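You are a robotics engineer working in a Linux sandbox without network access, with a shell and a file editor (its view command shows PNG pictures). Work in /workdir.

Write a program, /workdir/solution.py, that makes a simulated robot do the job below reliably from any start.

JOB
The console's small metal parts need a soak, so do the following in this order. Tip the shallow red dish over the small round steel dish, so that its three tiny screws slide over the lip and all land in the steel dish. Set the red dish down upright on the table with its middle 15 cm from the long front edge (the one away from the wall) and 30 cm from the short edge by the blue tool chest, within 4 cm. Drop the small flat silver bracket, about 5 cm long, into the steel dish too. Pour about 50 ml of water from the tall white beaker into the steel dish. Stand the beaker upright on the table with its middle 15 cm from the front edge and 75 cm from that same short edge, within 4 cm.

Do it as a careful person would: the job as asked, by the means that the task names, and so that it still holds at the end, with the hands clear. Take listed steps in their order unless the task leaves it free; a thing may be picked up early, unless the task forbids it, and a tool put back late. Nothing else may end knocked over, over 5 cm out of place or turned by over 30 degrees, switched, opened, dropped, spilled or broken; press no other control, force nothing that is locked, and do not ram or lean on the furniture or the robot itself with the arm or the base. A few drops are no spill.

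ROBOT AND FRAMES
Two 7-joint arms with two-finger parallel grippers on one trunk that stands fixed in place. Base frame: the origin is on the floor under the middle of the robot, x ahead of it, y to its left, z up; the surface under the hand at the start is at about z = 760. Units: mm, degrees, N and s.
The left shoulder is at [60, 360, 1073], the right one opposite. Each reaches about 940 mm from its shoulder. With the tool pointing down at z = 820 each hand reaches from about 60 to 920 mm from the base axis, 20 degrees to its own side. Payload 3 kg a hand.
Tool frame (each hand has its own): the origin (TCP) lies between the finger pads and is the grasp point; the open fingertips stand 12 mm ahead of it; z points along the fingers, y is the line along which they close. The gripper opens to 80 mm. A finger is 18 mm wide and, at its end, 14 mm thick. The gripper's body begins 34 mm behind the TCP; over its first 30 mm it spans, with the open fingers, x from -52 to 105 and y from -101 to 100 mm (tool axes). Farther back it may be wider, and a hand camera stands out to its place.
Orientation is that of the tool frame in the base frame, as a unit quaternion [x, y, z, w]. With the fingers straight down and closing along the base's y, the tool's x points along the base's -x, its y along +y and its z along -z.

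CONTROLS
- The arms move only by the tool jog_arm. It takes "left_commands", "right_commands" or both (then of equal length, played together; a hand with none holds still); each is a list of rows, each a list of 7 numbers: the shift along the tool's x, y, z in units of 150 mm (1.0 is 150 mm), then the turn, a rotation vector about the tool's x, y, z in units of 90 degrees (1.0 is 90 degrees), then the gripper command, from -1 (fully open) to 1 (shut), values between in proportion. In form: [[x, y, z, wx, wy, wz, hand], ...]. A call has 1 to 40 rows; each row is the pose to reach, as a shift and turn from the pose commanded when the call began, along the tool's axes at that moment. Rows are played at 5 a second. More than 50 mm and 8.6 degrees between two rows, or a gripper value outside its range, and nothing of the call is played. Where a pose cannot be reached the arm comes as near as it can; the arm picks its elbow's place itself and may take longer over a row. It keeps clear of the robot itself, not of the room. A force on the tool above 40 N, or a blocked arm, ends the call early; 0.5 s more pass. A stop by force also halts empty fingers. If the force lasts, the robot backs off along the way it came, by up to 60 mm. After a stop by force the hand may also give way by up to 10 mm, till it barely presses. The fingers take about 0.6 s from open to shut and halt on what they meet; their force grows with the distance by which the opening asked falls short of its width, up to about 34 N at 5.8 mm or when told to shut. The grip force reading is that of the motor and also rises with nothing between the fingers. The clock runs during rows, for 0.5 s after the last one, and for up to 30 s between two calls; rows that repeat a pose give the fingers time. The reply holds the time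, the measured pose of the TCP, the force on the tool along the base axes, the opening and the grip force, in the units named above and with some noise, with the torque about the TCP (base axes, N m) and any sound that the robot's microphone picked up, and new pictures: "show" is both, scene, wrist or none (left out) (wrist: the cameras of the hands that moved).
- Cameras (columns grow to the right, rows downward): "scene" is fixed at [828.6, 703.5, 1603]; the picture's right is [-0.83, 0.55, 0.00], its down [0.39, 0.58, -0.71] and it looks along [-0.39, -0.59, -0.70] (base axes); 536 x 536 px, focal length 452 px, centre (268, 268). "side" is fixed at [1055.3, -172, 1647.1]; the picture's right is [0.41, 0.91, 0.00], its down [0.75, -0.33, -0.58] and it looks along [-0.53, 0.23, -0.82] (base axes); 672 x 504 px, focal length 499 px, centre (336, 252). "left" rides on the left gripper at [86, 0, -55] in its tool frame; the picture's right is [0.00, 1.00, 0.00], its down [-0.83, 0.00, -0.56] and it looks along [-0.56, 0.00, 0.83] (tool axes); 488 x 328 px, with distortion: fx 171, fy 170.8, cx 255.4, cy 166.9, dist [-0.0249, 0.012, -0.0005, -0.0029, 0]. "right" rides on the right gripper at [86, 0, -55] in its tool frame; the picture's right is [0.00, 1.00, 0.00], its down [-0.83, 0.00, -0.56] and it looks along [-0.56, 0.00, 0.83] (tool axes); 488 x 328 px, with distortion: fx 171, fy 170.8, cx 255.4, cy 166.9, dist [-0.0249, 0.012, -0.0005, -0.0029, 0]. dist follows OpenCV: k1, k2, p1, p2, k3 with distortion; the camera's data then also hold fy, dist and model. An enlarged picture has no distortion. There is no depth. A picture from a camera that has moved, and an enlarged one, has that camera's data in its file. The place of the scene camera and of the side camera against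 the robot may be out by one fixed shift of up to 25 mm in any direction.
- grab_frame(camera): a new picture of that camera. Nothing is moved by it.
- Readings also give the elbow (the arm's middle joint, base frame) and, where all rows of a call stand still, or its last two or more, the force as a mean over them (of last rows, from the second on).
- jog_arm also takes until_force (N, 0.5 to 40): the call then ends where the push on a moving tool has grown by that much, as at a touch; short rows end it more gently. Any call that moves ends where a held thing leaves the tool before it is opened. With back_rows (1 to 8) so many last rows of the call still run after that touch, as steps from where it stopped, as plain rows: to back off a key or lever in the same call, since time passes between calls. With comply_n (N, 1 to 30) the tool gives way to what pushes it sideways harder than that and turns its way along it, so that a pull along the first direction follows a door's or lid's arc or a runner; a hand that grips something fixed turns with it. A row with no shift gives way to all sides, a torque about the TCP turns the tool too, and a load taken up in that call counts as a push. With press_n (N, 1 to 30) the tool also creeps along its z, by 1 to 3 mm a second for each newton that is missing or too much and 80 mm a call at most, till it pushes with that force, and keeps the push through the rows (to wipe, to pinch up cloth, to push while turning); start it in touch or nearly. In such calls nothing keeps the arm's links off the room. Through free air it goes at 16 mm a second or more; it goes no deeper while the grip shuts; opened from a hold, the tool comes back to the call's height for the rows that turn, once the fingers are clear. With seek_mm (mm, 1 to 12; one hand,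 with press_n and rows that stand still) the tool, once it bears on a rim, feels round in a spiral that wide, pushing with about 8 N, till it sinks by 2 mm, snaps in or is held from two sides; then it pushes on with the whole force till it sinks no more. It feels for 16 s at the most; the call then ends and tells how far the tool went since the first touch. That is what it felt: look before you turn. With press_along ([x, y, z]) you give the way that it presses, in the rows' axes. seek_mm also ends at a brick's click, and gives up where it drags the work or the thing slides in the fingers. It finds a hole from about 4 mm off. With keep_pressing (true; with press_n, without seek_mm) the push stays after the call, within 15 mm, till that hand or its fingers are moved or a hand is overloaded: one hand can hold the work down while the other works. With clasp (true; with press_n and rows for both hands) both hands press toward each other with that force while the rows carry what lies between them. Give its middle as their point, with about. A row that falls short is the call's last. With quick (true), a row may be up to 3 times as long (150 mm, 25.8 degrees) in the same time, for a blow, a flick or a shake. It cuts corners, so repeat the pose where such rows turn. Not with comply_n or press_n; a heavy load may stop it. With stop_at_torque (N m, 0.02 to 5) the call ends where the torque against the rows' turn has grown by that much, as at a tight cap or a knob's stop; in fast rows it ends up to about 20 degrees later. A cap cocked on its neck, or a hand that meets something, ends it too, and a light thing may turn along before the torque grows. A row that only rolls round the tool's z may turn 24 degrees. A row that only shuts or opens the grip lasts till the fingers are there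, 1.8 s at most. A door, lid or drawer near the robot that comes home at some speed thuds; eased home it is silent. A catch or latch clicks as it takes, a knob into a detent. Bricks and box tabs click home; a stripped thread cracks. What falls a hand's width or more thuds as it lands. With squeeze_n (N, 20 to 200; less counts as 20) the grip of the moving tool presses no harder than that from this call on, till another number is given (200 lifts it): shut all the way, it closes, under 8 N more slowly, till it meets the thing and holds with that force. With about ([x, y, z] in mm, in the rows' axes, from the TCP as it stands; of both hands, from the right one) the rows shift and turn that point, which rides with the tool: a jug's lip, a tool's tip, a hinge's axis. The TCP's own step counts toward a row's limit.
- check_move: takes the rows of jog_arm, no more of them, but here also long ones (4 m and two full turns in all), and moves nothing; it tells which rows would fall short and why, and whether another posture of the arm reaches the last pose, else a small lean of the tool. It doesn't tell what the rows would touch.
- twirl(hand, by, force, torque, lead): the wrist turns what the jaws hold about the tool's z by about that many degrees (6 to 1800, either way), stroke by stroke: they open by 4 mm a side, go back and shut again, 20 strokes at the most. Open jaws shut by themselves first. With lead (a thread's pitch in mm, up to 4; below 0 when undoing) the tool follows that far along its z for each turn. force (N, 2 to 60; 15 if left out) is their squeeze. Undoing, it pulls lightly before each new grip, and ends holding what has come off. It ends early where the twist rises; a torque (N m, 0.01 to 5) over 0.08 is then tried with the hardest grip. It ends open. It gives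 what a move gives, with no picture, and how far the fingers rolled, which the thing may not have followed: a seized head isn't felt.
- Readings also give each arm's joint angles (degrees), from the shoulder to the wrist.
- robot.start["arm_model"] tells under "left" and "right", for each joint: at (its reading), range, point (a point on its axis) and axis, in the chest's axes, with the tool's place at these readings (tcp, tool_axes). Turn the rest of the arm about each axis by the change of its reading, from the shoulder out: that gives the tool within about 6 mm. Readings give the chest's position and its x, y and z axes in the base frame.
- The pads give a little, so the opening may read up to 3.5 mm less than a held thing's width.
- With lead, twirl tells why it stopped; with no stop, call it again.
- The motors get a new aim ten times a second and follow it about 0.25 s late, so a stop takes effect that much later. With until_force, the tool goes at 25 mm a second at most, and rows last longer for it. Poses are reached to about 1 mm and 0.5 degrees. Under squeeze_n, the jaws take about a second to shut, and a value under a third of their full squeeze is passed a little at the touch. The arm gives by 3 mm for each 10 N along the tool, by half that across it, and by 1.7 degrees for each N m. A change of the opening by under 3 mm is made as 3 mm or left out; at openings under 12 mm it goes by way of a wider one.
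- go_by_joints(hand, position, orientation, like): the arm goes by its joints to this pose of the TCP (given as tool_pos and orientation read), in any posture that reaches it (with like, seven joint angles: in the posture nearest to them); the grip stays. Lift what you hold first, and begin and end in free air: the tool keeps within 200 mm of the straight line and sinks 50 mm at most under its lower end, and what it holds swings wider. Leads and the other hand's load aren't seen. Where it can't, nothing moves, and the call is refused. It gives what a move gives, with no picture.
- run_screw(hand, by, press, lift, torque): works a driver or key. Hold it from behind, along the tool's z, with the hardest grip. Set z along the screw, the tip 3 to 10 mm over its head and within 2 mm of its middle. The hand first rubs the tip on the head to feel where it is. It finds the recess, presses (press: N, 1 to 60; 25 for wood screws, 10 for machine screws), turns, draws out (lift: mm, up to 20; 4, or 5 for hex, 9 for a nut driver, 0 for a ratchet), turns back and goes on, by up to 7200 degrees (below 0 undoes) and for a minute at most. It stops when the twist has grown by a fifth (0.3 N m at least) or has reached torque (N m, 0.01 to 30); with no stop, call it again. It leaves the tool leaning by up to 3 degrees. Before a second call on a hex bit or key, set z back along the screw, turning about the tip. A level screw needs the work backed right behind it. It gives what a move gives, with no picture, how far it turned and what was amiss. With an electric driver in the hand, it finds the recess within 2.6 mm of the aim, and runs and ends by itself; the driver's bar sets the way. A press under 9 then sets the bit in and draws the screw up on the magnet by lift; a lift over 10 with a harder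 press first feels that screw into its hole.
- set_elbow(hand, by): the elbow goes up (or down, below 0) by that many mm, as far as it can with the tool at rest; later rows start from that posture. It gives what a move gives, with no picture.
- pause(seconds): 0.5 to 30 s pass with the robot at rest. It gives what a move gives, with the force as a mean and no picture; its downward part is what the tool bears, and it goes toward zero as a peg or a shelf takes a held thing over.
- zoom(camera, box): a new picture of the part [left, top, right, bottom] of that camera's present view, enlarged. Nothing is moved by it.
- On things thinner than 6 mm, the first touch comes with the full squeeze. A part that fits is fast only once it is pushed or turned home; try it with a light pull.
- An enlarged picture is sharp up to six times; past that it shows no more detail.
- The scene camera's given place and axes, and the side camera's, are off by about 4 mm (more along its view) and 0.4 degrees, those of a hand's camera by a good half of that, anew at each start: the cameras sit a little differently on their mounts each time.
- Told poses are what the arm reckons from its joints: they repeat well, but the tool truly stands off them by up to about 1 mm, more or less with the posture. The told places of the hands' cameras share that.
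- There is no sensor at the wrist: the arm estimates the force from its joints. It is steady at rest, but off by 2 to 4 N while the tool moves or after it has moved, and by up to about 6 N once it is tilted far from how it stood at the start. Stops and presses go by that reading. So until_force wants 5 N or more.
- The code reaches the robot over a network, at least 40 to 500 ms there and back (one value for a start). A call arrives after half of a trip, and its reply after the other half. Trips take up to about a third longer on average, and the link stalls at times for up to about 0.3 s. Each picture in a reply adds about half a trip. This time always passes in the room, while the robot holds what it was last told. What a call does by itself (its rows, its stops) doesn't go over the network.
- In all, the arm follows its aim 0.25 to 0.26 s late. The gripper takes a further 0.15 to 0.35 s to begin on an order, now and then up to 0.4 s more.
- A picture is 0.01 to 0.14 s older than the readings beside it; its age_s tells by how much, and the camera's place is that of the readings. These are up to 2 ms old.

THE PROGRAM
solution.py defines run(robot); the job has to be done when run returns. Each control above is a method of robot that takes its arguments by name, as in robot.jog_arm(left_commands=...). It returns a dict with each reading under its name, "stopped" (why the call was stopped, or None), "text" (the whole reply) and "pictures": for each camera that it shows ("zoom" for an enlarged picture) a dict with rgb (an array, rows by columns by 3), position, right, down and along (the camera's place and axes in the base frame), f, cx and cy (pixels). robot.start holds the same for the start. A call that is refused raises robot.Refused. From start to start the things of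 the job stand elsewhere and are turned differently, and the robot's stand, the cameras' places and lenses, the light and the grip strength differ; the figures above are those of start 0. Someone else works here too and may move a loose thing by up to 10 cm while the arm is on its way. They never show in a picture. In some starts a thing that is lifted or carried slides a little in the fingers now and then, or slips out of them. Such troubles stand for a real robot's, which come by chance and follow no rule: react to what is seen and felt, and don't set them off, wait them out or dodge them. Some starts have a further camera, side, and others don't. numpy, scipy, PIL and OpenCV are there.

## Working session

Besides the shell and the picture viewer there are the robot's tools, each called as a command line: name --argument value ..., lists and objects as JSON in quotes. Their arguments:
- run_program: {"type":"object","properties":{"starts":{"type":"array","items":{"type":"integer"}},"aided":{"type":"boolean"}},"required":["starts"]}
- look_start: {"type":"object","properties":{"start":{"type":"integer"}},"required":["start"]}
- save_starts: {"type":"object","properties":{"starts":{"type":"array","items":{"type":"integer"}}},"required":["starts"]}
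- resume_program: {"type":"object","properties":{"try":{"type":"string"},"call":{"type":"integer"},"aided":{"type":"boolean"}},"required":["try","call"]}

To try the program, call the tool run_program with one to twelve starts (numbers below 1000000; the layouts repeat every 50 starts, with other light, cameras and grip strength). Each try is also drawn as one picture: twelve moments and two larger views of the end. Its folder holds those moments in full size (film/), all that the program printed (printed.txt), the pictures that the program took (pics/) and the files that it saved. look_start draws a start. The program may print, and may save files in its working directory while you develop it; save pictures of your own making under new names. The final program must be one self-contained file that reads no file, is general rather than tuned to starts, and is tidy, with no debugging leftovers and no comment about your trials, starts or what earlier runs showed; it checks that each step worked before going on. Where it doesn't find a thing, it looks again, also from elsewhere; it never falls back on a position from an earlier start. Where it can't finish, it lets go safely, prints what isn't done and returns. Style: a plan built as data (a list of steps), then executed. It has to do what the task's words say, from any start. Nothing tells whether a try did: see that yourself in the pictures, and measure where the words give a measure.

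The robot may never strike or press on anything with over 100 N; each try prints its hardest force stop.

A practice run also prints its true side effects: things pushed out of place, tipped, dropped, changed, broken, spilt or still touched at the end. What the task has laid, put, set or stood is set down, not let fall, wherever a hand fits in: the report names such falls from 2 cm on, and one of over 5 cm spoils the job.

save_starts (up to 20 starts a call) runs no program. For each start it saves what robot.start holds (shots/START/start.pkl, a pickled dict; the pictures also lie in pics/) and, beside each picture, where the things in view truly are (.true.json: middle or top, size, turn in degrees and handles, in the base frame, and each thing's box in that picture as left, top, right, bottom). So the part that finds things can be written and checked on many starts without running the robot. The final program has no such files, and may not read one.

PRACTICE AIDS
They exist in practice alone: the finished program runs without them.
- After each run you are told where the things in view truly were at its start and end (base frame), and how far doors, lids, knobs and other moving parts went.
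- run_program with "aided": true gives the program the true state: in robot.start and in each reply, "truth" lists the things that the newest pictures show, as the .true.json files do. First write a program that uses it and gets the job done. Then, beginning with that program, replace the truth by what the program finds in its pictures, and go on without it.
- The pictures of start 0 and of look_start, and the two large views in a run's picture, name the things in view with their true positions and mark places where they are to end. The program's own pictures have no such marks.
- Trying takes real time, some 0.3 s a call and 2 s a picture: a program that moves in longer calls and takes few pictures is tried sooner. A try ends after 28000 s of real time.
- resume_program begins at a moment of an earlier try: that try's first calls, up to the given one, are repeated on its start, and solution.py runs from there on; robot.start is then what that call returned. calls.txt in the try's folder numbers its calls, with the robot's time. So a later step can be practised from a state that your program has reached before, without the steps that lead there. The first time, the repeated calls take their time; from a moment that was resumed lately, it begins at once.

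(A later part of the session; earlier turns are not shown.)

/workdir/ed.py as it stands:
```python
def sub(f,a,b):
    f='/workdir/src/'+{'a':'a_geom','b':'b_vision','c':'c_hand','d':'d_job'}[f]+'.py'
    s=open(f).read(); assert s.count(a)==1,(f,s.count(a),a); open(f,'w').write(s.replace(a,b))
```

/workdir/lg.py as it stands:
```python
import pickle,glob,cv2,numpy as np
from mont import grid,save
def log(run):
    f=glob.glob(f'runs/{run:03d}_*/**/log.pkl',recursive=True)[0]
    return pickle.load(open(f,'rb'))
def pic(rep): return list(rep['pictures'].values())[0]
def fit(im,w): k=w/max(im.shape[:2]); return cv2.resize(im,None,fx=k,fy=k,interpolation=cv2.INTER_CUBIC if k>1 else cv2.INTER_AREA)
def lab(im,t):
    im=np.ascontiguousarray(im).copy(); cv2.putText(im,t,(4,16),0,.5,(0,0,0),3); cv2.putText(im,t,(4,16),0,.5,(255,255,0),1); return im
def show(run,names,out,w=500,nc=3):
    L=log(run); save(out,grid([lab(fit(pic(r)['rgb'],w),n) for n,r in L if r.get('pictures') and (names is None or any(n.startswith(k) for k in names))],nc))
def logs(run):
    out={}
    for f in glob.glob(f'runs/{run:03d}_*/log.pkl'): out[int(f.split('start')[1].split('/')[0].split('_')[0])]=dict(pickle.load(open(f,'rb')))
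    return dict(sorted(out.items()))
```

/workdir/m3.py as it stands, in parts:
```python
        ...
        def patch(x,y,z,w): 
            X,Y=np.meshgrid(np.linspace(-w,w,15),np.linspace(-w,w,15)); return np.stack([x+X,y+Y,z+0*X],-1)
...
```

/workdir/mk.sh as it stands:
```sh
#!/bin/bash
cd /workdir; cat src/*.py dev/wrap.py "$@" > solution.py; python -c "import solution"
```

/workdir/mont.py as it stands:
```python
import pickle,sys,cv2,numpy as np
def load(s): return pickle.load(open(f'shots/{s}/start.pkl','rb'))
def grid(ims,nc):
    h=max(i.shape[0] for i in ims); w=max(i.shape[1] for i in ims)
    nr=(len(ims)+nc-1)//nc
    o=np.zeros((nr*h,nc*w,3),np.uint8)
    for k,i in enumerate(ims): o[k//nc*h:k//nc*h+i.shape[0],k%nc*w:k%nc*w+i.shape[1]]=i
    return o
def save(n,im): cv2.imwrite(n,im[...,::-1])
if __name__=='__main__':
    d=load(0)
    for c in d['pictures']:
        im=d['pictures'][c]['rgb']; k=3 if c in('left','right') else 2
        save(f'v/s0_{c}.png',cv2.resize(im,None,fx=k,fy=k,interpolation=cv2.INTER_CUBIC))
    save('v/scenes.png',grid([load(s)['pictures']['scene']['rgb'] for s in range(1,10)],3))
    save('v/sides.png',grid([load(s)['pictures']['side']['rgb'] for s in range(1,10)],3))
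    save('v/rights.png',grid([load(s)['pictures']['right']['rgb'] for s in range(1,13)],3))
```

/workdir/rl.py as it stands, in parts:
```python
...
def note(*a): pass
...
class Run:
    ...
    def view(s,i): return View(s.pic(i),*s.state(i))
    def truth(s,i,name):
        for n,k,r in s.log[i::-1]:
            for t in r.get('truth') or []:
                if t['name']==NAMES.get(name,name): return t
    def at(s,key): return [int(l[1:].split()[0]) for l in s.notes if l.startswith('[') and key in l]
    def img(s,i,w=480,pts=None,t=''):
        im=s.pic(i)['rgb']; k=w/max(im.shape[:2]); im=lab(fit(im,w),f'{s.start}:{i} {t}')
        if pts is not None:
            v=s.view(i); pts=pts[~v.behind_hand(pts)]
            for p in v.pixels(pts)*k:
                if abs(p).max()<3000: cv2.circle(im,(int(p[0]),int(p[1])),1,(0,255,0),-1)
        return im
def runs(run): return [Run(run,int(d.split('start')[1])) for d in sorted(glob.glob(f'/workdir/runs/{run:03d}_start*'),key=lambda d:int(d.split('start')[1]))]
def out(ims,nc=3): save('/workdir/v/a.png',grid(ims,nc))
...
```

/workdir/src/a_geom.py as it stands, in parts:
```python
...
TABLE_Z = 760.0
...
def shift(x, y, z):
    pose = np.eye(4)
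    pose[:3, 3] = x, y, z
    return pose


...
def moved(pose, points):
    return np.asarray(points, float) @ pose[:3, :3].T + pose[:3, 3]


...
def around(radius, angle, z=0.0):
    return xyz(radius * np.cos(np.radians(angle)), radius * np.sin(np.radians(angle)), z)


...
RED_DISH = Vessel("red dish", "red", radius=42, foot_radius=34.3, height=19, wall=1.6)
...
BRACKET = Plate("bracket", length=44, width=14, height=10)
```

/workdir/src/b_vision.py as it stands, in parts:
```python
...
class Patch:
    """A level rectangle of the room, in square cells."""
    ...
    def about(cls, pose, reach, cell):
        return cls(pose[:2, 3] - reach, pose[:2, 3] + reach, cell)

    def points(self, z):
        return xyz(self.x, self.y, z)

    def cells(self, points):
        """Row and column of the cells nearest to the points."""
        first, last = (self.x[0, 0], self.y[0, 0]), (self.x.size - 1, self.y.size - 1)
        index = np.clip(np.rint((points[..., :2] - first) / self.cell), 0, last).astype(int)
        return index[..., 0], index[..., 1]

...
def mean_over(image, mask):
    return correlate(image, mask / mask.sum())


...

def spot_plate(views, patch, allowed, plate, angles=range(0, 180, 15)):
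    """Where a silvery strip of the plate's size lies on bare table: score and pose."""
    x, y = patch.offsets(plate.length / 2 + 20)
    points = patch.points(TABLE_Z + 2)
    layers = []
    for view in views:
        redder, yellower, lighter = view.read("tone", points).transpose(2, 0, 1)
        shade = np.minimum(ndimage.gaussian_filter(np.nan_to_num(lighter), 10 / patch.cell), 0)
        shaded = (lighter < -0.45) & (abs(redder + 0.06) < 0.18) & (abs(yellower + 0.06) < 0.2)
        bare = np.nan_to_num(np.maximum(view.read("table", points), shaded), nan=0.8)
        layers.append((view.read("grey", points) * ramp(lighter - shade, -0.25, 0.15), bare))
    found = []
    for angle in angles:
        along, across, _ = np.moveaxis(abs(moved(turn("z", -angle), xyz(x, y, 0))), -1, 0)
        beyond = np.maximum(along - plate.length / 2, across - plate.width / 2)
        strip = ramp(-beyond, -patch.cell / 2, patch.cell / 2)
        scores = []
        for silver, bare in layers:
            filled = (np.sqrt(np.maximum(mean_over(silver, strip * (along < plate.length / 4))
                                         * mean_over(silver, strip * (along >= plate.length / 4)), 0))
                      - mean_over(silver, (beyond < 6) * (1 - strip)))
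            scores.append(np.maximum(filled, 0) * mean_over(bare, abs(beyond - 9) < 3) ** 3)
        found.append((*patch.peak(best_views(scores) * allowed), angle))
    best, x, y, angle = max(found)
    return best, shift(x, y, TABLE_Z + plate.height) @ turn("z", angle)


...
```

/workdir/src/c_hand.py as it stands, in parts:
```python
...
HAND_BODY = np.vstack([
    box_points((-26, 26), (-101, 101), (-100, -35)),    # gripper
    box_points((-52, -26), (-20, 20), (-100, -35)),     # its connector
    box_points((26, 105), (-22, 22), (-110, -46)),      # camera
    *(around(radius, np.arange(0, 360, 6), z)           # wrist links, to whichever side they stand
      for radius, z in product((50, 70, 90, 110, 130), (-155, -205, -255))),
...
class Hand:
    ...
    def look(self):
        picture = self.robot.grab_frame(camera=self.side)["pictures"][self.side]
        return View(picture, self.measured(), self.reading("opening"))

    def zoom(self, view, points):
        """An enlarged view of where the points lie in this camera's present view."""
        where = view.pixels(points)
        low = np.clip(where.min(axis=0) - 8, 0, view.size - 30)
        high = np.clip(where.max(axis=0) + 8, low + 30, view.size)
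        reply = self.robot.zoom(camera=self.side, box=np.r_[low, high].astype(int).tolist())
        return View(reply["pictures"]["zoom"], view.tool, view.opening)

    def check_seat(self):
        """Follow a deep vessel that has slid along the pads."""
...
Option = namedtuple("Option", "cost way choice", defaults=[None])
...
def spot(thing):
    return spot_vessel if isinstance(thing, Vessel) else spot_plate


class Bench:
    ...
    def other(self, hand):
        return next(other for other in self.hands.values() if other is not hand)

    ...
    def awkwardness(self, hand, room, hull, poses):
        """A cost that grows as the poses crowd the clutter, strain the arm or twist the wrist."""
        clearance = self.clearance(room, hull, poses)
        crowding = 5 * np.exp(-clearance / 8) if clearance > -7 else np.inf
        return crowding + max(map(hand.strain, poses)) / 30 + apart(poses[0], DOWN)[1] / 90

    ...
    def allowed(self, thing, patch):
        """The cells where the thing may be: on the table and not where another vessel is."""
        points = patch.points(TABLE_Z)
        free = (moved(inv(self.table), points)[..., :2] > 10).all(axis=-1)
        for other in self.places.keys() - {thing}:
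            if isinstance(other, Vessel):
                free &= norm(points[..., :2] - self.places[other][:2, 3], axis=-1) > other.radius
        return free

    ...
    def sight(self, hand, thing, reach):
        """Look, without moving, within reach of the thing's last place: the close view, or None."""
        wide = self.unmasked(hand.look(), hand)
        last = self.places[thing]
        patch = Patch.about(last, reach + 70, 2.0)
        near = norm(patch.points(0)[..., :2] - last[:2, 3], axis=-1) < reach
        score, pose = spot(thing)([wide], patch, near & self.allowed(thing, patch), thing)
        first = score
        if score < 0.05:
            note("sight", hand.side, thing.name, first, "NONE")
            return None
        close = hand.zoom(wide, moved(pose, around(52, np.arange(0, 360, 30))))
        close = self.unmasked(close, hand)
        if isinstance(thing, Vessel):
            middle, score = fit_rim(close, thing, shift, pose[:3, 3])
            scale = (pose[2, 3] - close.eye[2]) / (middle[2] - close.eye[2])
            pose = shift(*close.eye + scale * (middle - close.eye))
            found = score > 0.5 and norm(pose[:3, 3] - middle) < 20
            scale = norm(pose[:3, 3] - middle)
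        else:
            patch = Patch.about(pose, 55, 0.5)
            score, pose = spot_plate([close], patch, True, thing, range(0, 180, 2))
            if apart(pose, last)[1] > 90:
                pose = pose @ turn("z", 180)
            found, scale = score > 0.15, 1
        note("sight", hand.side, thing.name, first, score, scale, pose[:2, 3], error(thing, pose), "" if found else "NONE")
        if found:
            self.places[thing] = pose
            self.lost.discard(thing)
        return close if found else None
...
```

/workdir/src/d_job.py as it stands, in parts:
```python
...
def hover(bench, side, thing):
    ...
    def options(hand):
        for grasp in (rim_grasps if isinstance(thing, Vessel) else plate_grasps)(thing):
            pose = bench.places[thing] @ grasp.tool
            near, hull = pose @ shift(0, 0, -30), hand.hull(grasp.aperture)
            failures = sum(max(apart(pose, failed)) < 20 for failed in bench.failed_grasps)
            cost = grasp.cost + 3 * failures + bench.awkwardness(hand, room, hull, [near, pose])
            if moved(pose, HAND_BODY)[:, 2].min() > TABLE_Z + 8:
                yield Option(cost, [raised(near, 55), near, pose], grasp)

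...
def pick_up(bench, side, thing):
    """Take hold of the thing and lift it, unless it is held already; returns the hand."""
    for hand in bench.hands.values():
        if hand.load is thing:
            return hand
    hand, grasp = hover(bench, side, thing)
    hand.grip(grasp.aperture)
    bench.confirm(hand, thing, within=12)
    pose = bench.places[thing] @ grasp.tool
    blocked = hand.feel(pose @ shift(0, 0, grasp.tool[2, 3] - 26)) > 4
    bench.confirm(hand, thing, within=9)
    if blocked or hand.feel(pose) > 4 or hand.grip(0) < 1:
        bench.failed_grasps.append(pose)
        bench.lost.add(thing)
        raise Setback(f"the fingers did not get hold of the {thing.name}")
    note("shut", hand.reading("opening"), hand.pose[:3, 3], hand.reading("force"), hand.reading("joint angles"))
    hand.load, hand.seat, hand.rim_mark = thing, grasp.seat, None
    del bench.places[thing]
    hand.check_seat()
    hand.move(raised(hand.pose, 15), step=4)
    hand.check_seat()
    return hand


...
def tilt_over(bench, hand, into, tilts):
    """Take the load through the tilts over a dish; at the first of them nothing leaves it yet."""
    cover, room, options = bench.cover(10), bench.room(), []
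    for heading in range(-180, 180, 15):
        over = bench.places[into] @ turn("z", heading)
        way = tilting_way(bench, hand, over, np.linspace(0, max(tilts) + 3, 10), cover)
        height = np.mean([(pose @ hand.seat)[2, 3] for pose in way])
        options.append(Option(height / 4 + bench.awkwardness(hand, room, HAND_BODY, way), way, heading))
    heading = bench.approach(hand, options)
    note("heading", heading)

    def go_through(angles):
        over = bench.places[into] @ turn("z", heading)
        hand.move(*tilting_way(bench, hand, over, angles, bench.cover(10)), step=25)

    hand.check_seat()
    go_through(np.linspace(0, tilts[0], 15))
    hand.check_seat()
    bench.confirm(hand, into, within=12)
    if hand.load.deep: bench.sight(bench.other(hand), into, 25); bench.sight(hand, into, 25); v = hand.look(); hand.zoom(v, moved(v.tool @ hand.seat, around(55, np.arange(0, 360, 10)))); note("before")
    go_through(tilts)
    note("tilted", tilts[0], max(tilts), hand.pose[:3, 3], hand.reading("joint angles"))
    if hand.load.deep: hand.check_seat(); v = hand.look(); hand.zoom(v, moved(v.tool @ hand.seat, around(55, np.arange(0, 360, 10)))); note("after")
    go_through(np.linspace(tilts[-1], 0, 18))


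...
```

run_program --starts '[0,29,37,8]' --aided true

```text
start 0: the program ran to its end; ended at 260 s after 189 calls; force stops 0; side effects: none; picture: runs/014_start0/film.png
truly, at the start (base frame, mm): screw dish middle [790.0, -140.0, 770.0], turned -90.0 degrees; steel rinse dish middle [513.0, 9.0, 778.0], turned -165.0 degrees; work table middle [830.0, 300.0, 383.0], turned -90.0 degrees; drive bracket middle [640.0, 10.0, 765.0], turned -82.0 degrees; water beaker middle [449.0, 449.0, 825.0], turned -136.0 degrees; alcohol bottle cap middle [624.0, 222.0, 924.0], turned -89.0 degrees; soldering station power key middle [740.0, -222.0, 846.0], slid to -0.0 (shut 0.0, open 2.0); flux bottle nozzle cap middle [630.0, 284.0, 857.0], turned -90.0 degrees; soldering iron lead middle [630.0, -256.0, 769.0]; temperature dial middle [782.0, -274.0, 853.0], turned to -120.0 degrees (shut -120.0, open 120.0); isopropyl alcohol bottle middle [624.0, 222.0, 844.0], turned -89.0 degrees; practice board middle [705.0, -95.0, 770.0], turned -90.0 degrees; soldering station middle [770.0, -250.0, 802.0], turned -90.0 degrees; flux bottle middle [630.0, 284.0, 803.0], turned -90.0 degrees; soldering iron middle [757.0, -365.0, 800.0], turned 0.0 degrees; console front cover middle [680.0, 201.0, 785.0], turned -90.0 degrees
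truly, at the end (base frame, mm): screw dish middle [473.0, -267.0, 770.0], turned -110.0 degrees; steel rinse dish middle [513.0, 9.0, 778.0], turned -165.0 degrees; case screw middle [534.0, -16.0, 769.0], turned -3.0 degrees; work table middle [830.0, 300.0, 383.0], turned -90.0 degrees; drive bracket middle [515.0, 14.0, 769.0], turned 169.0 degrees; water beaker middle [472.0, 185.0, 825.0], turned -120.0 degrees; alcohol bottle cap middle [624.0, 222.0, 924.0], turned -89.0 degrees; flux bottle nozzle cap middle [630.0, 284.0, 857.0], turned -90.0 degrees; flux bottle middle [630.0, 284.0, 803.0], turned -90.0 degrees; isopropyl alcohol bottle middle [624.0, 222.0, 844.0], turned -89.0 degrees; brass wool middle [720.0, -460.0, 782.0], slid to -0.0 (shut 0.0, open 12.0)
truly, parts that move: soldering station power key slides from 0 (shut) to 2 (open) mm: -0 at the start, -0 to -0 on the way, -0 at the end; temperature dial turns from -120 (shut) to 120 (open) degrees: -120 at the start, -120 to -120 on the way, -120 at the end; cooling fan rotor turns from 0 (shut) to 360 (open) degrees: -0 at the start, -0 to -0 on the way, -0 at the end; near box latch turns from 0 (shut) to 90 (open) degrees: -0 at the start, -0 to -0 on the way, -0 at the end; resistor box lid turns from 0 (shut) to 105 (open) degrees: -0 at the start, -0 to -0 on the way, -0 at the end; brass wool slides from 0 (shut) to 12 (open) mm: -0 at the start, -0 to -0 on the way, -0 at the end

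start 29: the program ran to its end; ended at 457 s after 334 calls; force stops 0; side effects: water jug tipped; water jug is still touched; picture: runs/014_start29/film.png
truly, at the start (base frame, mm): screw dish middle [840.0, -140.0, 770.0], turned -90.0 degrees; steel rinse dish middle [482.0, -29.0, 778.0], turned 87.0 degrees; work table middle [880.0, 300.0, 383.0], turned -90.0 degrees; drive bracket middle [685.0, 32.0, 765.0], turned 81.0 degrees; water beaker middle [418.0, 317.0, 825.0], turned -52.0 degrees; alcohol bottle cap middle [674.0, 222.0, 924.0], turned -89.0 degrees; flux bottle nozzle cap middle [680.0, 284.0, 857.0], turned -90.0 degrees; isopropyl alcohol bottle middle [674.0, 222.0, 844.0], turned -89.0 degrees; soldering station power key middle [790.0, -222.0, 846.0], slid to -0.0 (shut 0.0, open 2.0); soldering iron lead middle [680.0, -256.0, 769.0]; flux bottle middle [680.0, 284.0, 803.0], turned -90.0 degrees; temperature dial middle [832.0, -274.0, 853.0], turned to -120.0 degrees (shut -120.0, open 120.0); console front cover middle [730.0, 201.0, 785.0], turned -90.0 degrees
truly, at the end (base frame, mm): screw dish middle [523.0, -274.0, 770.0], turned -91.0 degrees; steel rinse dish middle [482.0, -29.0, 778.0], turned 87.0 degrees; work table middle [880.0, 300.0, 383.0], turned -90.0 degrees; drive bracket middle [472.0, -27.0, 769.0], turned -4.0 degrees; water beaker middle [480.0, -122.0, 851.0], turned -87.0 degrees; soldering iron lead middle [680.0, -256.0, 769.0]; practice board middle [755.0, -95.0, 770.0], turned -90.0 degrees; soldering station power key middle [790.0, -222.0, 846.0], slid to -0.0 (shut 0.0, open 2.0); soldering station middle [820.0, -250.0, 802.0], turned -90.0 degrees; temperature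 dial middle [832.0, -274.0, 853.0], turned to -120.0 degrees (shut -120.0, open 120.0); alcohol bottle cap middle [674.0, 222.0, 924.0], turned -89.0 degrees; isopropyl alcohol bottle middle [674.0, 222.0, 844.0], turned -89.0 degrees; soldering iron middle [807.0, -365.0, 800.0], turned 0.0 degrees; console front cover middle [730.0, 201.0, 785.0], turned -90.0 degrees; soldering iron stand middle [800.0, -365.0, 783.0], turned -90.0 degrees
truly, parts that move: soldering station power key slides from 0 (shut) to 2 (open) mm: -0 at the start, -0 to -0 on the way, -0 at the end; temperature dial turns from -120 (shut) to 120 (open) degrees: -120 at the start, -120 to -120 on the way, -120 at the end; cooling fan rotor turns from 0 (shut) to 360 (open) degrees: -0 at the start, -0 to -0 on the way, -0 at the end; resistor box lid turns from 0 (shut) to 105 (open) degrees: -0 at the start, -0 to -0 on the way, -0 at the end; brass wool slides from 0 (shut) to 12 (open) mm: -0 at the start, -0 to -0 on the way, -0 at the end; fume extractor key slides from 0 (shut) to 2 (open) mm: -0 at the start, -0 to -0 on the way, -0 at the end
tip the screws into the steel dish: the red dish left the fingers
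pour 50 ml into the steel dish: the steel dish is no longer at its place
pour 50 ml into the steel dish: the steel dish is no longer at its place
pour 50 ml into the steel dish: the steel dish is no longer at its place
pour 50 ml into the steel dish: the steel dish is no longer at its place

start 37: the program ran to its end; ended at 91 s after 62 calls; force stops 0; side effects: none; picture: runs/014_start37/film.png
truly, at the start (base frame, mm): screw dish middle [690.0, -90.0, 770.0], turned -90.0 degrees; steel rinse dish middle [440.0, 44.0, 778.0], turned 112.0 degrees; work table middle [730.0, 350.0, 383.0], turned -90.0 degrees; drive bracket middle [542.0, 48.0, 765.0], turned 156.0 degrees; water beaker middle [269.0, 350.0, 825.0], turned -109.0 degrees; alcohol bottle cap middle [524.0, 272.0, 924.0], turned -89.0 degrees; soldering station power key middle [640.0, -172.0, 846.0], slid to -0.0 (shut 0.0, open 2.0); temperature dial middle [682.0, -224.0, 853.0], turned to -120.0 degrees (shut -120.0, open 120.0); flux bottle nozzle cap middle [530.0, 334.0, 857.0], turned -90.0 degrees; isopropyl alcohol bottle middle [524.0, 272.0, 844.0], turned -89.0 degrees; soldering station middle [670.0, -200.0, 802.0], turned -90.0 degrees; flux bottle middle [530.0, 334.0, 803.0], turned -90.0 degrees; console front cover middle [580.0, 251.0, 785.0], turned -90.0 degrees; soldering iron middle [657.0, -315.0, 800.0], turned 0.0 degrees; soldering iron lead middle [530.0, -206.0, 769.0]; cooling fan rotor middle [675.0, 213.0, 813.0], turned to -0.0 degrees (shut 0.0, open 360.0)
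truly, at the end (base frame, mm): screw dish middle [690.0, -90.0, 770.0], turned -90.0 degrees; steel rinse dish middle [440.0, 44.0, 778.0], turned 112.0 degrees; work table middle [730.0, 350.0, 383.0], turned -90.0 degrees; drive bracket middle [542.0, 48.0, 765.0], turned 156.0 degrees; water beaker middle [269.0, 350.0, 825.0], turned -109.0 degrees; alcohol bottle cap middle [524.0, 272.0, 924.0], turned -89.0 degrees; flux bottle nozzle cap middle [530.0, 334.0, 857.0], turned -90.0 degrees; flux bottle middle [530.0, 334.0, 803.0], turned -90.0 degrees; isopropyl alcohol bottle middle [524.0, 272.0, 844.0], turned -89.0 degrees; brass wool middle [620.0, -410.0, 782.0], slid to -0.0 (shut 0.0, open 12.0); resistor bundle middle [607.0, 443.0, 765.0], turned -88.0 degrees; brass wool tip cleaner middle [620.0, -410.0, 774.0], turned -90.0 degrees; resistor box lid middle [669.0, 435.0, 791.0], turned to -0.0 degrees (shut 0.0, open 105.0); programmer board middle [711.0, 455.0, 814.0], turned 82.0 degrees; yellow jumper wire middle [718.0, 377.0, 835.0]; antistatic foam block middle [696.0, 448.0, 799.0], turned -19.0 degrees
truly, parts that move: soldering station power key slides from 0 (shut) to 2 (open) mm: -0 at the start, -0 to -0 on the way, -0 at the end; temperature dial turns from -120 (shut) to 120 (open) degrees: -120 at the start, -120 to -120 on the way, -120 at the end; cooling fan rotor turns from 0 (shut) to 360 (open) degrees: -0 at the start, -0 to -0 on the way, -0 at the end; brass wool slides from 0 (shut) to 12 (open) mm: -0 at the start, -0 to -0 on the way, -0 at the end; resistor box lid turns from 0 (shut) to 105 (open) degrees: -0 at the start, -0 to -0 on the way, -0 at the end
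^^^^^
  File "solution.py", line 762, in send
    return hand, self.approach(hand, options_for(hand))
                 ~~~~~~~~~~~~~^^^^^^^^^^^^^^^^^^^^^^^^^
  File "solution.py", line 744, in approach
    if rank: note("  rank", rank, option.cost, min(o.cost for o in options))
                                               ~~~^^^^^^^^^^^^^^^^^^^^^^^^^
ValueError: min() iterable argument is empty

start 8: the program ran to its end; ended at 338 s after 176 calls; force stops 0; side effects: none; picture: runs/014_start8/film.png
truly, at the start (base frame, mm): screw dish middle [740.0, -90.0, 770.0], turned -90.0 degrees; steel rinse dish middle [448.0, -33.0, 778.0], turned -112.0 degrees; work table middle [780.0, 350.0, 383.0], turned -90.0 degrees; drive bracket middle [638.0, 92.0, 765.0], turned 9.0 degrees; water beaker middle [456.0, 430.0, 825.0], turned -92.0 degrees; alcohol bottle cap middle [574.0, 272.0, 924.0], turned -89.0 degrees; soldering station power key middle [690.0, -172.0, 846.0], slid to -0.0 (shut 0.0, open 2.0); temperature dial middle [732.0, -224.0, 853.0], turned to -120.0 degrees (shut -120.0, open 120.0); flux bottle nozzle cap middle [580.0, 334.0, 857.0], turned -90.0 degrees; isopropyl alcohol bottle middle [574.0, 272.0, 844.0], turned -89.0 degrees; soldering station middle [720.0, -200.0, 802.0], turned -90.0 degrees; flux bottle middle [580.0, 334.0, 803.0], turned -90.0 degrees; soldering iron lead middle [580.0, -206.0, 769.0]; console front cover middle [630.0, 251.0, 785.0], turned -90.0 degrees; practice board middle [655.0, -45.0, 770.0], turned -90.0 degrees; soldering iron middle [707.0, -315.0, 800.0], turned 0.0 degrees
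truly, at the end (base frame, mm): screw dish middle [422.0, -214.0, 770.0], turned -73.0 degrees; steel rinse dish middle [448.0, -33.0, 778.0], turned -112.0 degrees; case screw middle [429.0, -33.0, 766.0], turned 46.0 degrees; work table middle [780.0, 350.0, 383.0], turned -90.0 degrees; drive bracket middle [638.0, 92.0, 765.0], turned 9.0 degrees; water beaker middle [456.0, 430.0, 825.0], turned -92.0 degrees; practice board middle [655.0, -45.0, 770.0], turned -90.0 degrees; cooling fan rotor middle [725.0, 213.0, 813.0], turned to -0.0 degrees (shut 0.0, open 360.0); console front cover middle [630.0, 251.0, 785.0], turned -90.0 degrees; opened games console middle [774.0, 246.0, 794.0], turned -90.0 degrees; keycap puller middle [841.0, 57.0, 780.0], turned -81.0 degrees; dusting brush middle [868.0, 41.0, 769.0], turned -81.0 degrees; isopropyl alcohol bottle middle [574.0, 272.0, 844.0], turned -89.0 degrees; alcohol bottle cap middle [574.0, 272.0, 924.0], turned -89.0 degrees; flux bottle middle [580.0, 334.0, 803.0], turned -90.0 degrees; flux bottle nozzle cap middle [580.0, 334.0, 857.0], turned -90.0 degrees
truly, parts that move: soldering station power key slides from 0 (shut) to 2 (open) mm: -0 at the start, -0 to -0 on the way, -0 at the end; temperature dial turns from -120 (shut) to 120 (open) degrees: -120 at the start, -120 to -120 on the way, -120 at the end; cooling fan rotor turns from 0 (shut) to 360 (open) degrees: -0 at the start, -0 to -0 on the way, -0 at the end; brass wool slides from 0 (shut) to 12 (open) mm: -0 at the start, -0 to -0 on the way, -0 at the end; near box latch turns from 0 (shut) to 90 (open) degrees: -0 at the start, -0 to -0 on the way, -0 at the end; resistor box lid turns from 0 (shut) to 105 (open) degrees: -0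 at the start, -0 to -0 on the way, -0 at the end; fume extractor key slides from 0 (shut) to 2 (open) mm: -0 at the start, -0 to -0 on the way, -0 at the end
tip the screws into the steel dish: the red dish left the fingers
drop the bracket into the steel dish: the bracket is no longer at its place
drop the bracket into the steel dish: the bracket is no longer at its place
drop the bracket into the steel dish: the bracket is no longer at its place
drop the bracket into the steel dish: the bracket is no longer at its place
```

```bash
cd /workdir && cat > nt.sh <<'E'
#!/bin/bash
# nt.sh run start from to
sed -n "/$3/,/${4:-zzzz}/p" /workdir/runs/$(printf %03d $1)_start$2/notes.txt | sed 's/ tilt 0\/0//; s/  */ /g; s/\[ /[/g; s/ \]/]/g; s/sight //; s/ dish//' | cut -c1-120
E
chmod +x nt.sh; ./nt.sh 14 0 "== pour"; echo; ./nt.sh 14 29 "== tip" "== set"; ./nt.sh 14 29 "== pour" | head -30; echo; ./nt.sh 14 8 "== tip" "heading";  ./nt.sh 14 8 "== drop" | head -9
```

```text
[117 188s] == pour 50 ml into the steel
[121 190s] left steel 0.81 0.98 1.10 [517.3 7.9] err [4.3 -1.1 -0.5] 
[126 195s] left beaker 0.76 0.98 1.79 [453.2 447.3] err [4.2 -1.7 0.] 
[126 195s] level 69.66 336.90
[131 198s] left beaker 0.80 0.97 1.92 [453.8 449.2] err [4.8 0.2 0.] 
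[131 198s] level 69.55 337.56
[133 202s] grasp left 182.21 30 [0. -1.6 0.]
[136 204s] left beaker 0.67 0.98 1.90 [452.1 452.1] err [3.1 3.1 0.] 
[139 207s] left beaker 0.38 0.79 1.71 [452.2 452.1] err [3.2 3.1 0.] 
[141 212s] shut 3.40 [452.2 498. 868.1] [-0.2, 0.5, 2.6] [-15.1, 1.4, -4.3, 153.0, 4.1, 26.2, -23.0]
[142 212s] seat 0.00 err [-1.4 -1.3 0.5] 3.40
[144 213s] seat -0.10 err [-0.8 -1.8 1.] tilt 0/1 3.40
[146 219s] heading -90
[147 219s] seat 0.20 err [-0.3 -2. 0.3] tilt 0/1 3.40
[149 222s] seat 0.70 err [0.1 -0.5 -0.6] tilt 49/50 3.40
[150 222s] left steel 0.02 NONE
[152 222s] right steel 0.43 0.79 2.68 [513.6 10.1] err [0.6 1.1 -0.5] 
[154 222s] right steel 0.46 0.80 2.47 [513.5 9.9] err [0.5 0.9 -0.5] 
[155 222s] left steel 0.02 NONE
[157 222s] before
[158 228s] tilted 49.30 62.13 [513.4 99.8 909.7] [29.5, 27.7, 13.9, 107.7, -38.9, 85.9, 61.4]
[159 228s] seat 1.80 err [-0.6 -1.2 -1.2] tilt 50/50 3.40
[161 228s] after
[162 233s] == stand the beaker on the table
[165 236s] seat 0.00 err [-0.3 -2.5 0.6] tilt 0/1 3.40
[166 238s] STOP stopped in row 5 (left hand): the force on the tool changed by as much as was asked; the commanded pose 
[166 238s] down 3.10 [0.1, 0.0, -2.4]
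[172 243s] left beaker 0.84 1.00 1.33 [474. 188.4] err [2. 3.4 0.] 
[172 243s] == take the hands away
[177 247s] left beaker 0.77 0.98 1.98 [474.8 188.3] err [2.8 3.3 0.] 
[177 247s] level 78.47 284.18
[182 251s] left beaker 0.75 0.89 1.64 [472.8 188.9] err [0.8 3.9 0.] 
[182 251s] level 78.47 284.18
[182 251s] POURED 53.05
[186 253s] left steel 0.82 0.99 1.06 [513.8 12.5] err [0.8 3.5 -0.5] 
[186 253s] AREA steel 1025.12

[48 43s] == tip the screws into the steel
[55 82s] right steel 0.77 1.00 0.80 [482.9 -28.] err [0.9 1. -0.5] 
[55 82s] AREA steel 0.00
[57 87s] grasp right 2.16 18 [29.9 -18. -0.]
[60 89s] right red 0.69 0.87 0.49 [838.3 -139.2] err [-1.7 0.8 -0.5] 
[63 93s] right red 0.49 0.76 0.47 [838.2 -139.1] err [-1.8 0.9 -0.5] 
[65 97s] shut 3.60 [818. -104.1 780.5] [0.6, -2.2, 1.4] [20.8, 72.5, 3.0, 45.9, -24.2, 61.0, 3.4]
[68 100s] STOP stopped in row 5 (right hand): the held thing left the tool; the commanded pose is now the measured one
[68 100s] SETBACK the red left the fingers
[75 109s] right red 0.27 0.99 0.20 [826.1 -105.3] err [1.1 -1.3 -0.5] 
[79 113s] right steel 0.77 1.00 0.56 [483.8 -29.6] err [1.8 -0.6 -0.5] 
[79 113s] AREA steel 0.00
[81 119s] grasp right 11.03 18 [15. -18. -20.]
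[84 120s] right red 0.80 0.89 0.60 [823.3 -102.9] err [-1.7 1.1 -0.5] 
[87 124s] right red 0.59 0.75 0.90 [823. -103.2] err [-2. 0.8 -0.5] 
[89 128s] shut 2.80 [812.9 -63.8 782.4] [-0.7, -1.5, 2.1] [24.3, 64.1, -0.9, 65.3, -34.0, 37.2, 30.9]
[92 137s] heading -75
[95 140s] right steel 0.22 0.82 0.91 [484.2 -29.2] err [2.2 -0.2 -0.5] 
[96 148s] tilted 56 110 [489.2 -47.6 890.7] [-65.7, 98.6, 70.3, 144.2, 8.4, 4.9, -30.2]
[101 156s] right steel 0.76 1.00 0.55 [482.1 -27.9] err [0.1 1.1 -0.5] 
[101 156s] AREA steel 281.60
[101 156s] == set the red down
[135 204s] == pour 50 ml into the steel
[139 206s] right steel 0.77 1.00 0.64 [482.8 -28.3] err [0.8 0.7 -0.5] 
[147 217s] left beaker 0.70 0.97 3.64 [418.8 317.9] err [0.8 0.9 0.] 
[147 217s] level 59.64 397.60
[152 220s] left beaker 0.80 0.94 4.09 [418.7 317.4] err [0.7 0.4 0.] 
[152 220s] level 59.75 396.93
[154 224s] grasp left 113.95 30 [0. 1.6 -0.]
[157 226s] left beaker 0.66 0.98 4.91 [419.4 318.6] err [1.4 1.6 0.] 
[160 229s] left beaker 0.48 0.97 5.30 [420.4 318.8] err [2.4 1.8 0.] 
[162 234s] shut 3.00 [419.4 272.3 868.1] [0.9, -2.3, 1.1] [-18.3, -6.0, 34.0, 161.4, 3.6, 24.2, 12.2]
[163 234s] seat 0.00 err [1.3 2.2 0.6] 3.00
[165 236s] seat 0.60 err [1. 2.5 0.6] tilt 0/1 3.00
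[167 244s] heading 90
[168 244s] seat 0.80 err [1.6 2.5 0.4] tilt 0/1 3.00
[170 248s] seat 1.30 err [2.1 2.4 -0.9] tilt 45/46 3.00
[171 248s] left steel 0.01 NONE
[172 248s] right steel 0.00 NONE
[172 248s] SETBACK the steel is no longer at its place
[177 256s] seat 1.30 err [2.4 2.7 1.5] tilt 0/1 3.00
[178 258s] STOP stopped in row 5 (left hand): the force on the tool changed by as much as was asked; the commanded pose 
[178 258s] down 2.57 [1.4, -2.6, -1.9]
[189 277s] right steel 0.76 1.00 0.57 [481. -28.8] err [-1. 0.2 -0.5] 
[193 279s] right steel 0.77 1.00 0.62 [480.8 -29.] err [-1.2 -0. -0.5] 
[198 283s] right beaker 0.67 0.92 1.43 [549.8 -147.2] err [-1.2 0.8 0.] 
[198 283s] level 59.20 400.28
[203 287s] right beaker 0.73 0.96 1.22 [550.2 -146.6] err [-0.8 1.4 0.] 
[203 287s] level 59.09 400.96
[208 299s] grasp left 76.46 30 [0.1 1.7 -0.]
[211 301s] left beaker 0.64 0.88 4.53 [553. -145.8] err [2. 2.2 0.] 
[214 304s] left beaker 0.46 0.87 5.50 [554.1 -144.8] err [3.1 3.2 0.] 

[48 51s] == tip the screws into the steel
[55 91s] right steel 0.83 1.00 0.21 [450.3 -31.8] err [2.3 1.2 -0.5] 
[55 91s] AREA steel 0.00
[57 97s] grasp right 3.48 18 [15. -18.1 -0.]
[60 99s] right red 0.63 0.93 1.54 [739.7 -88.8] err [-0.3 1.2 -0.5] 
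[63 103s] right red 0.43 0.73 2.19 [738.3 -88.4] err [-1.7 1.6 -0.5] 
[65 108s] shut 3.30 [728.9 -49.8 780.2] [0.8, 0.0, 3.0] [26.8, 59.2, 2.6, 69.2, -24.0, 58.3, 27.3]
[66 110s] STOP stopped in row 4 (right hand): the held thing left the tool; the commanded pose is now the measured one
[66 110s] SETBACK the red left the fingers
[73 120s] right red 0.83 0.90 1.18 [740.8 -92.6] err [1.8 -2.6 -0.5] 
[77 124s] right steel 0.82 1.00 0.13 [450.6 -35.1] err [2.6 -2.1 -0.5] 
[77 124s] AREA steel 0.00
[79 131s] grasp right 4.41 18 [15. -18. -0.]
[82 132s] right red 0.63 0.93 1.15 [738.8 -88.8] err [-0.2 1.2 -0.5] 
[85 137s] right red 0.39 0.72 2.19 [737.5 -88.8] err [-1.5 1.2 -0.5] 
[87 142s] shut 3.00 [728.3 -49.6 780.2] [0.5, 0.5, 3.7] [26.0, 59.2, 3.7, 69.3, -24.9, 58.3, 27.4]
[90 150s] heading -75
[108 186s] == drop the bracket into the steel
[110 192s] grasp right 7.44 62 [-90. -0. 20.]
[113 195s] right bracket 0.51 0.52 1 [640. 89.5] err [2. -2.5 0.] -5 deg 
[116 201s] right bracket 0.25 0.28 1 [639. 87.] err [1. -5. 0.] -15 deg 
[116 201s] SETBACK the bracket is no longer at its place
[125 221s] left bracket 0.60 0.61 1 [637.5 90.5] err [-0.5 -1.5 0.] 1 deg 
[130 238s] grasp right 1.82 62 [-80. 0. 20.1]
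[133 240s] right bracket 0.57 0.54 1 [639.5 90.5] err [1.5 -1.5 0.] -3 deg 
[136 246s] right bracket 0.23 0.26 1 [639. 86.5] err [1. -5.5 0.] -17 deg 
```

```bash
cd /workdir && cat > t6.py <<'E'
from rl import *
ims=[]
r=Run(14,8)
for i in (64,65,66): 
    print(r.log[i][2]['time_s'],r.log[i][2]['right_tool_pos'],r.log[i][2]['right_force'],r.log[i][2]['right_opening'],r.log[i][2]['right_grasp_force'])
r=Run(14,29)
for i in (64,65,66,68): 
    print(r.log[i][2]['time_s'],r.log[i][2]['right_tool_pos'],r.log[i][2]['right_force'],r.log[i][2]['right_opening'],r.log[i][2]['right_grasp_force'])
print((np.array(r.log[68][1]['right_commands'])[:8]*[150,150,150,90,90,90,1]))
print(r.truth(75,RED_DISH))
ims+=[r.img(75,520),r.img(171,520),r.img(172,520)]
r=Run(14,0); ims+=[r.img(150,520),r.img(157,520),r.img(161,520)]
r=Run(14,8); ims+=[r.img(113,520),r.img(116,520),Run(14,0).img(186,520)]
out(ims,3)
E
python t6.py
```

```text
106.5 [728.4, -50.1, 779.9] [0.7, -0.7, 0.0] 17.8 0.1
108.2 [728.7, -50.0, 780.7] [0.8, 0.0, 3.0] 3.3 26.2
110.0 [728.9, -50.2, 794.7] [-1.4, 0.6, -0.3] 0.0 20.7
95.2 [817.6, -104.3, 780.2] [0.0, -1.8, -1.2] 17.8 0.0
96.8 [818.2, -104.2, 781.4] [0.6, -2.2, 1.4] 3.6 40.6
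98.2 [817.8, -104.4, 794.6] [-0.9, 0.4, -1.6] 3.6 40.8
100.5 [818.0, -103.9, 878.5] [-0.2, -1.6, 0.4] 0.0 31.8
[[  -0.    -5.6  -17.1    0.     0.     0.     1. ]
 [  -0.   -11.1  -34.2    0.     0.     0.     1. ]
 [  -0.   -16.7  -51.3    0.     0.     0.     1. ]
 [  -0.   -22.3  -68.5    0.     0.     0.     1. ]
 [  -0.   -27.9  -85.6    0.     0.     0.     1. ]
 [   8.6  -10.2  -91.3    0.2    0.5    1.4    1. ]
 [  17.2    7.5  -97.1    0.4    1.     2.8    1. ]
 [  25.8   25.2 -102.9    0.6    1.5    4.2    1. ]]
{'name': 'screw dish', 'centre': [825.0, -104.0, 770.0], 'size': [84.0, 82.0, 19.0], 'yaw': -88.0, 'tilt': 0, 'foot_top_z': [760.0, 779.0]}
```

View /workdir/v/a.png

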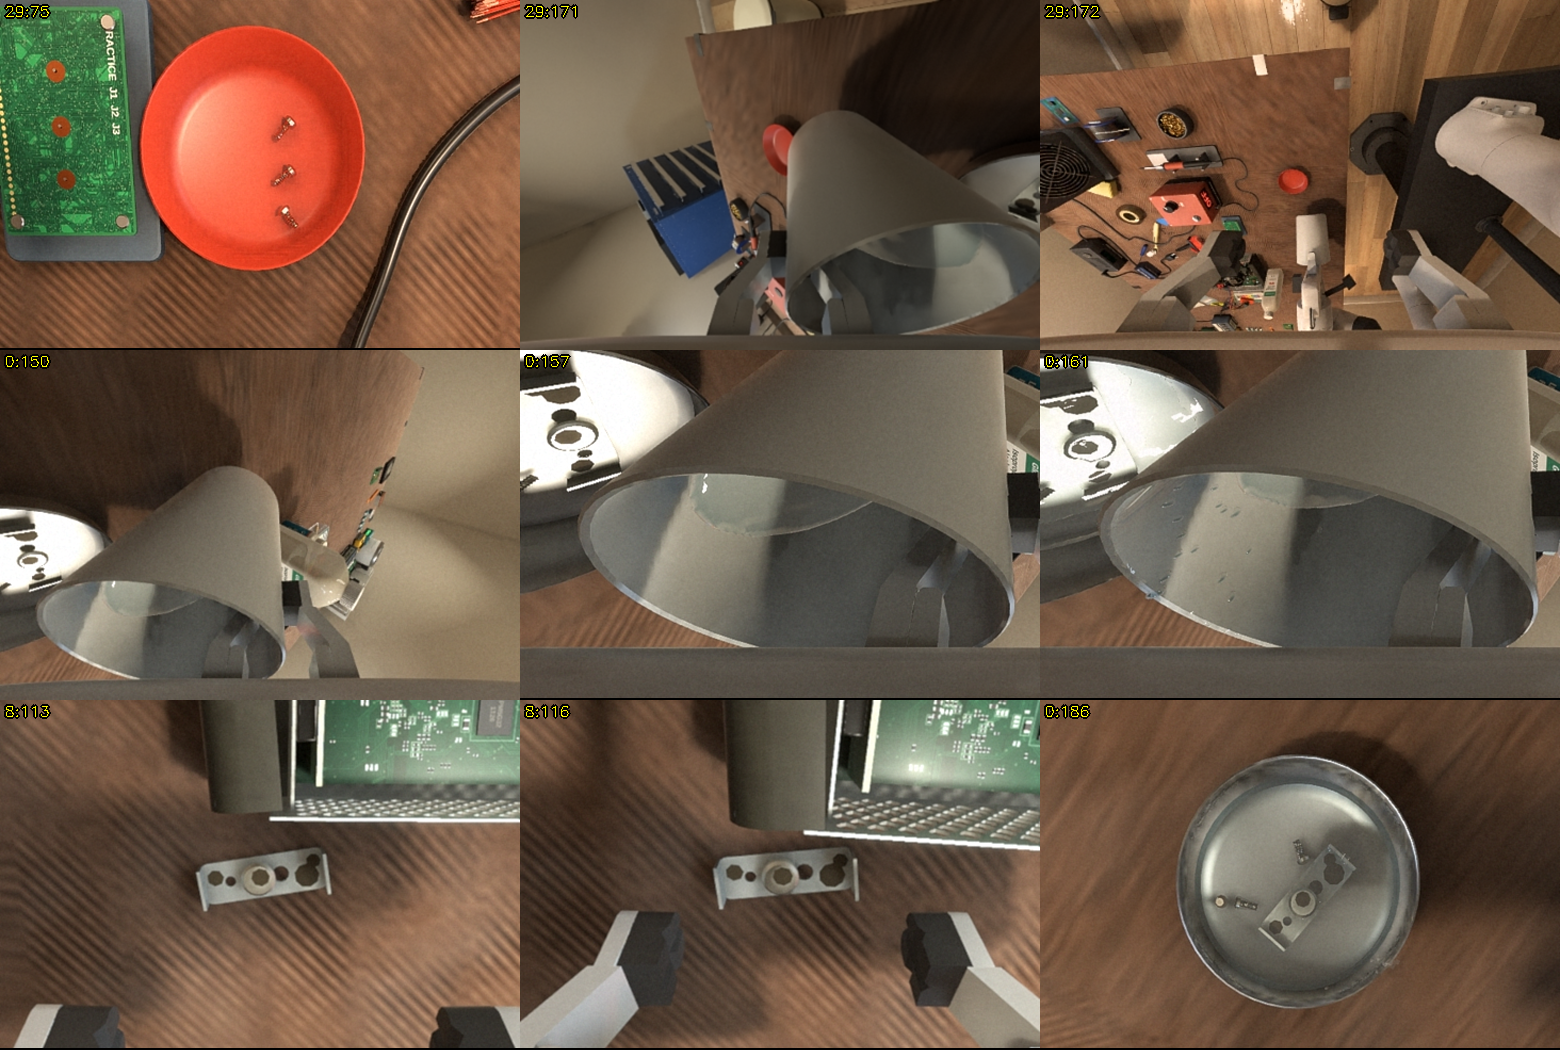

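```bash
cd /workdir && python - <<'E'
from ed import *
sub('c','min(o.cost for o in options))','min(o.cost for o in feasible))')
sub('b','''def spot_plate(views, patch, allowed, plate, angles=range(0, 180, 15)):
    """Where a silvery strip of the plate's size lies on bare table: score and pose."""''','''def spot_plate(views, patch, allowed, plate, fine=False):
    """Where a silvery strip of the plate's size lies: score and pose.

    A coarse search also asks for bare table round the strip.
    """''')
sub('b','for angle in angles:\n        along','for angle in range(0, 180, 2 if fine else 15):\n        along')
sub('b','''            scores.append(np.maximum(filled, 0) * mean_over(bare, abs(beyond - 9) < 3) ** 3)''','''            alone = 1 if fine else mean_over(bare, abs(beyond - 9) < 3) ** 3
            scores.append(np.maximum(filled, 0) * alone)''')
sub('b','''    def cells(self, points):''','''    def distances(self, pose):
        return np.hypot(self.x - pose[0, 3], self.y - pose[1, 3])

    def cells(self, points):''')
sub('c','''        near = norm(patch.points(0)[..., :2] - last[:2, 3], axis=-1) < reach
        score, pose = spot(thing)([wide], patch, near & self.allowed(thing, patch), thing)''','''        allowed = self.allowed(thing, patch) & (patch.distances(last) < reach)
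        score, pose = spot(thing)([wide], patch, allowed, thing)''')
sub('c','''            patch = Patch.about(pose, 55, 0.5)
            score, pose = spot_plate([close], patch, True, thing, range(0, 180, 2))''','''            patch = Patch.about(pose, 45, 0.5)
            score, pose = spot_plate([close], patch, patch.distances(pose) < 10, thing, fine=True)''')
sub('c','''free &= norm(points[..., :2] - self.places[other][:2, 3], axis=-1) > other.radius''','''free &= patch.distances(self.places[other]) > other.radius''')
sub('c','''        points = patch.points(TABLE_Z)
        free = (moved(inv(self.table), points)[..., :2] > 10).all(axis=-1)''','''        free = (moved(inv(self.table), patch.points(TABLE_Z))[..., :2] > 10).all(axis=-1)''')
sub('d','''            if moved(pose, HAND_BODY)[:, 2].min() > TABLE_Z + 8:
                yield Option(cost,''','''            lip_outward = thing.deep * (pose @ grasp.seat)[1, 0] * hand.outward
            if moved(pose, HAND_BODY)[:, 2].min() > TABLE_Z + 8:
                yield Option(cost + lip_outward,''')
sub('d','''        options.append(Option(height / 4 + bench.awkwardness(hand, room, HAND_BODY, way), way, heading))''','''        hides_dish = hand.load.deep and (inv(over) @ bench.other(hand).pose)[0, 3] < -100
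        cost = height / 4 + 30 * hides_dish + bench.awkwardness(hand, room, HAND_BODY, way)
        options.append(Option(cost, way, heading))''')
sub('d','''    if hand.load.deep: bench.sight(bench.other(hand), into, 25); bench.sight(hand, into, 25); v = hand.look(); hand.zoom(v, moved(v.tool @ hand.seat, around(55, np.arange(0, 360, 10)))); note("before")\n''','')
sub('d','''    if hand.load.deep: hand.check_seat(); v = hand.look(); hand.zoom(v, moved(v.tool @ hand.seat, around(55, np.arange(0, 360, 10)))); note("after")\n''','    hand.check_seat()\n')
E
cat > t6.py <<'E'
from rl import *
for r in runs(13)+runs(14):
    o=[]
    for i in r.at('sight right bracket')[:6]:
        if r.log[i][0]!='zoom': continue
        t=r.truth(i,BRACKET); P=shift(*t['centre'][:2],770)
        p=Patch.about(P,95,2.0); s0,pose=spot_plate([r.view(i-1)],p,p.distances(P)<25,BRACKET)
        p=Patch.about(pose,45,.5); s,q=spot_plate([r.view(i)],p,p.distances(pose)<10,BRACKET,True)
        o.append('%.2f %.2f %.0f,%.0f %.0fd'%(s0,s,*(q[:2,3]-P[:2,3]),(np.degrees(np.arctan2(q[1,0],q[0,0]))-t['yaw']+90)%180-90))
    print(r.start,' | '.join(o))
E
python t6.py; ./mk.sh
```

```text
0 0.59 0.65 0,2 0d | 0.51 0.70 1,-0 0d
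1 0.66 0.67 5,4 1d | 0.48 0.60 8,6 1d | 0.68 0.67 0,0 -1d | 0.64 0.66 5,4 1d | 0.52 0.61 7,6 1d
2 0.63 0.63 -0,-0 2d | 0.49 0.54 -1,-1 0d | 0.61 0.60 -0,0 -1d | 0.64 0.63 -1,0 1d | 0.48 0.56 -1,0 1d
8 0.55 0.61 2,-2 1d | 0.24 0.00 -8,2 -9d | 0.62 0.63 3,-3 -1d | 0.58 0.60 2,-2 1d | 0.26 0.54 1,-2 -1d | 0.68 0.66 2,-3 -1d
13 0.64 0.65 -2,-2 0d | 0.57 0.61 -0,0 0d | 0.67 0.66 -2,0 0d | 0.63 0.64 -0,-2 0d | 0.52 0.58 -3,-2 0d
29 
36 0.66 0.62 2,1 1d | 0.49 0.50 1,2 1d
37 0.59 0.60 3,-0 -2d | 0.40 0.49 5,-2 2d | 0.56 0.54 1,0 -1d | 0.42 0.50 -3,3 -1d | 0.25 0.47 -4,5 -1d
0 0.60 0.65 0,2 0d | 0.48 0.70 1,-0 0d
8 0.54 0.60 2,-2 1d | 0.25 0.53 0,-2 -1d | 0.56 0.59 2,-2 1d | 0.23 0.52 1,-2 -1d | 0.57 0.59 2,-2 -1d | 0.22 0.54 0,-2 -1d
29 0.45 0.60 0,10 -1d | 0.40 0.54 -2,-2 1d
37 
```

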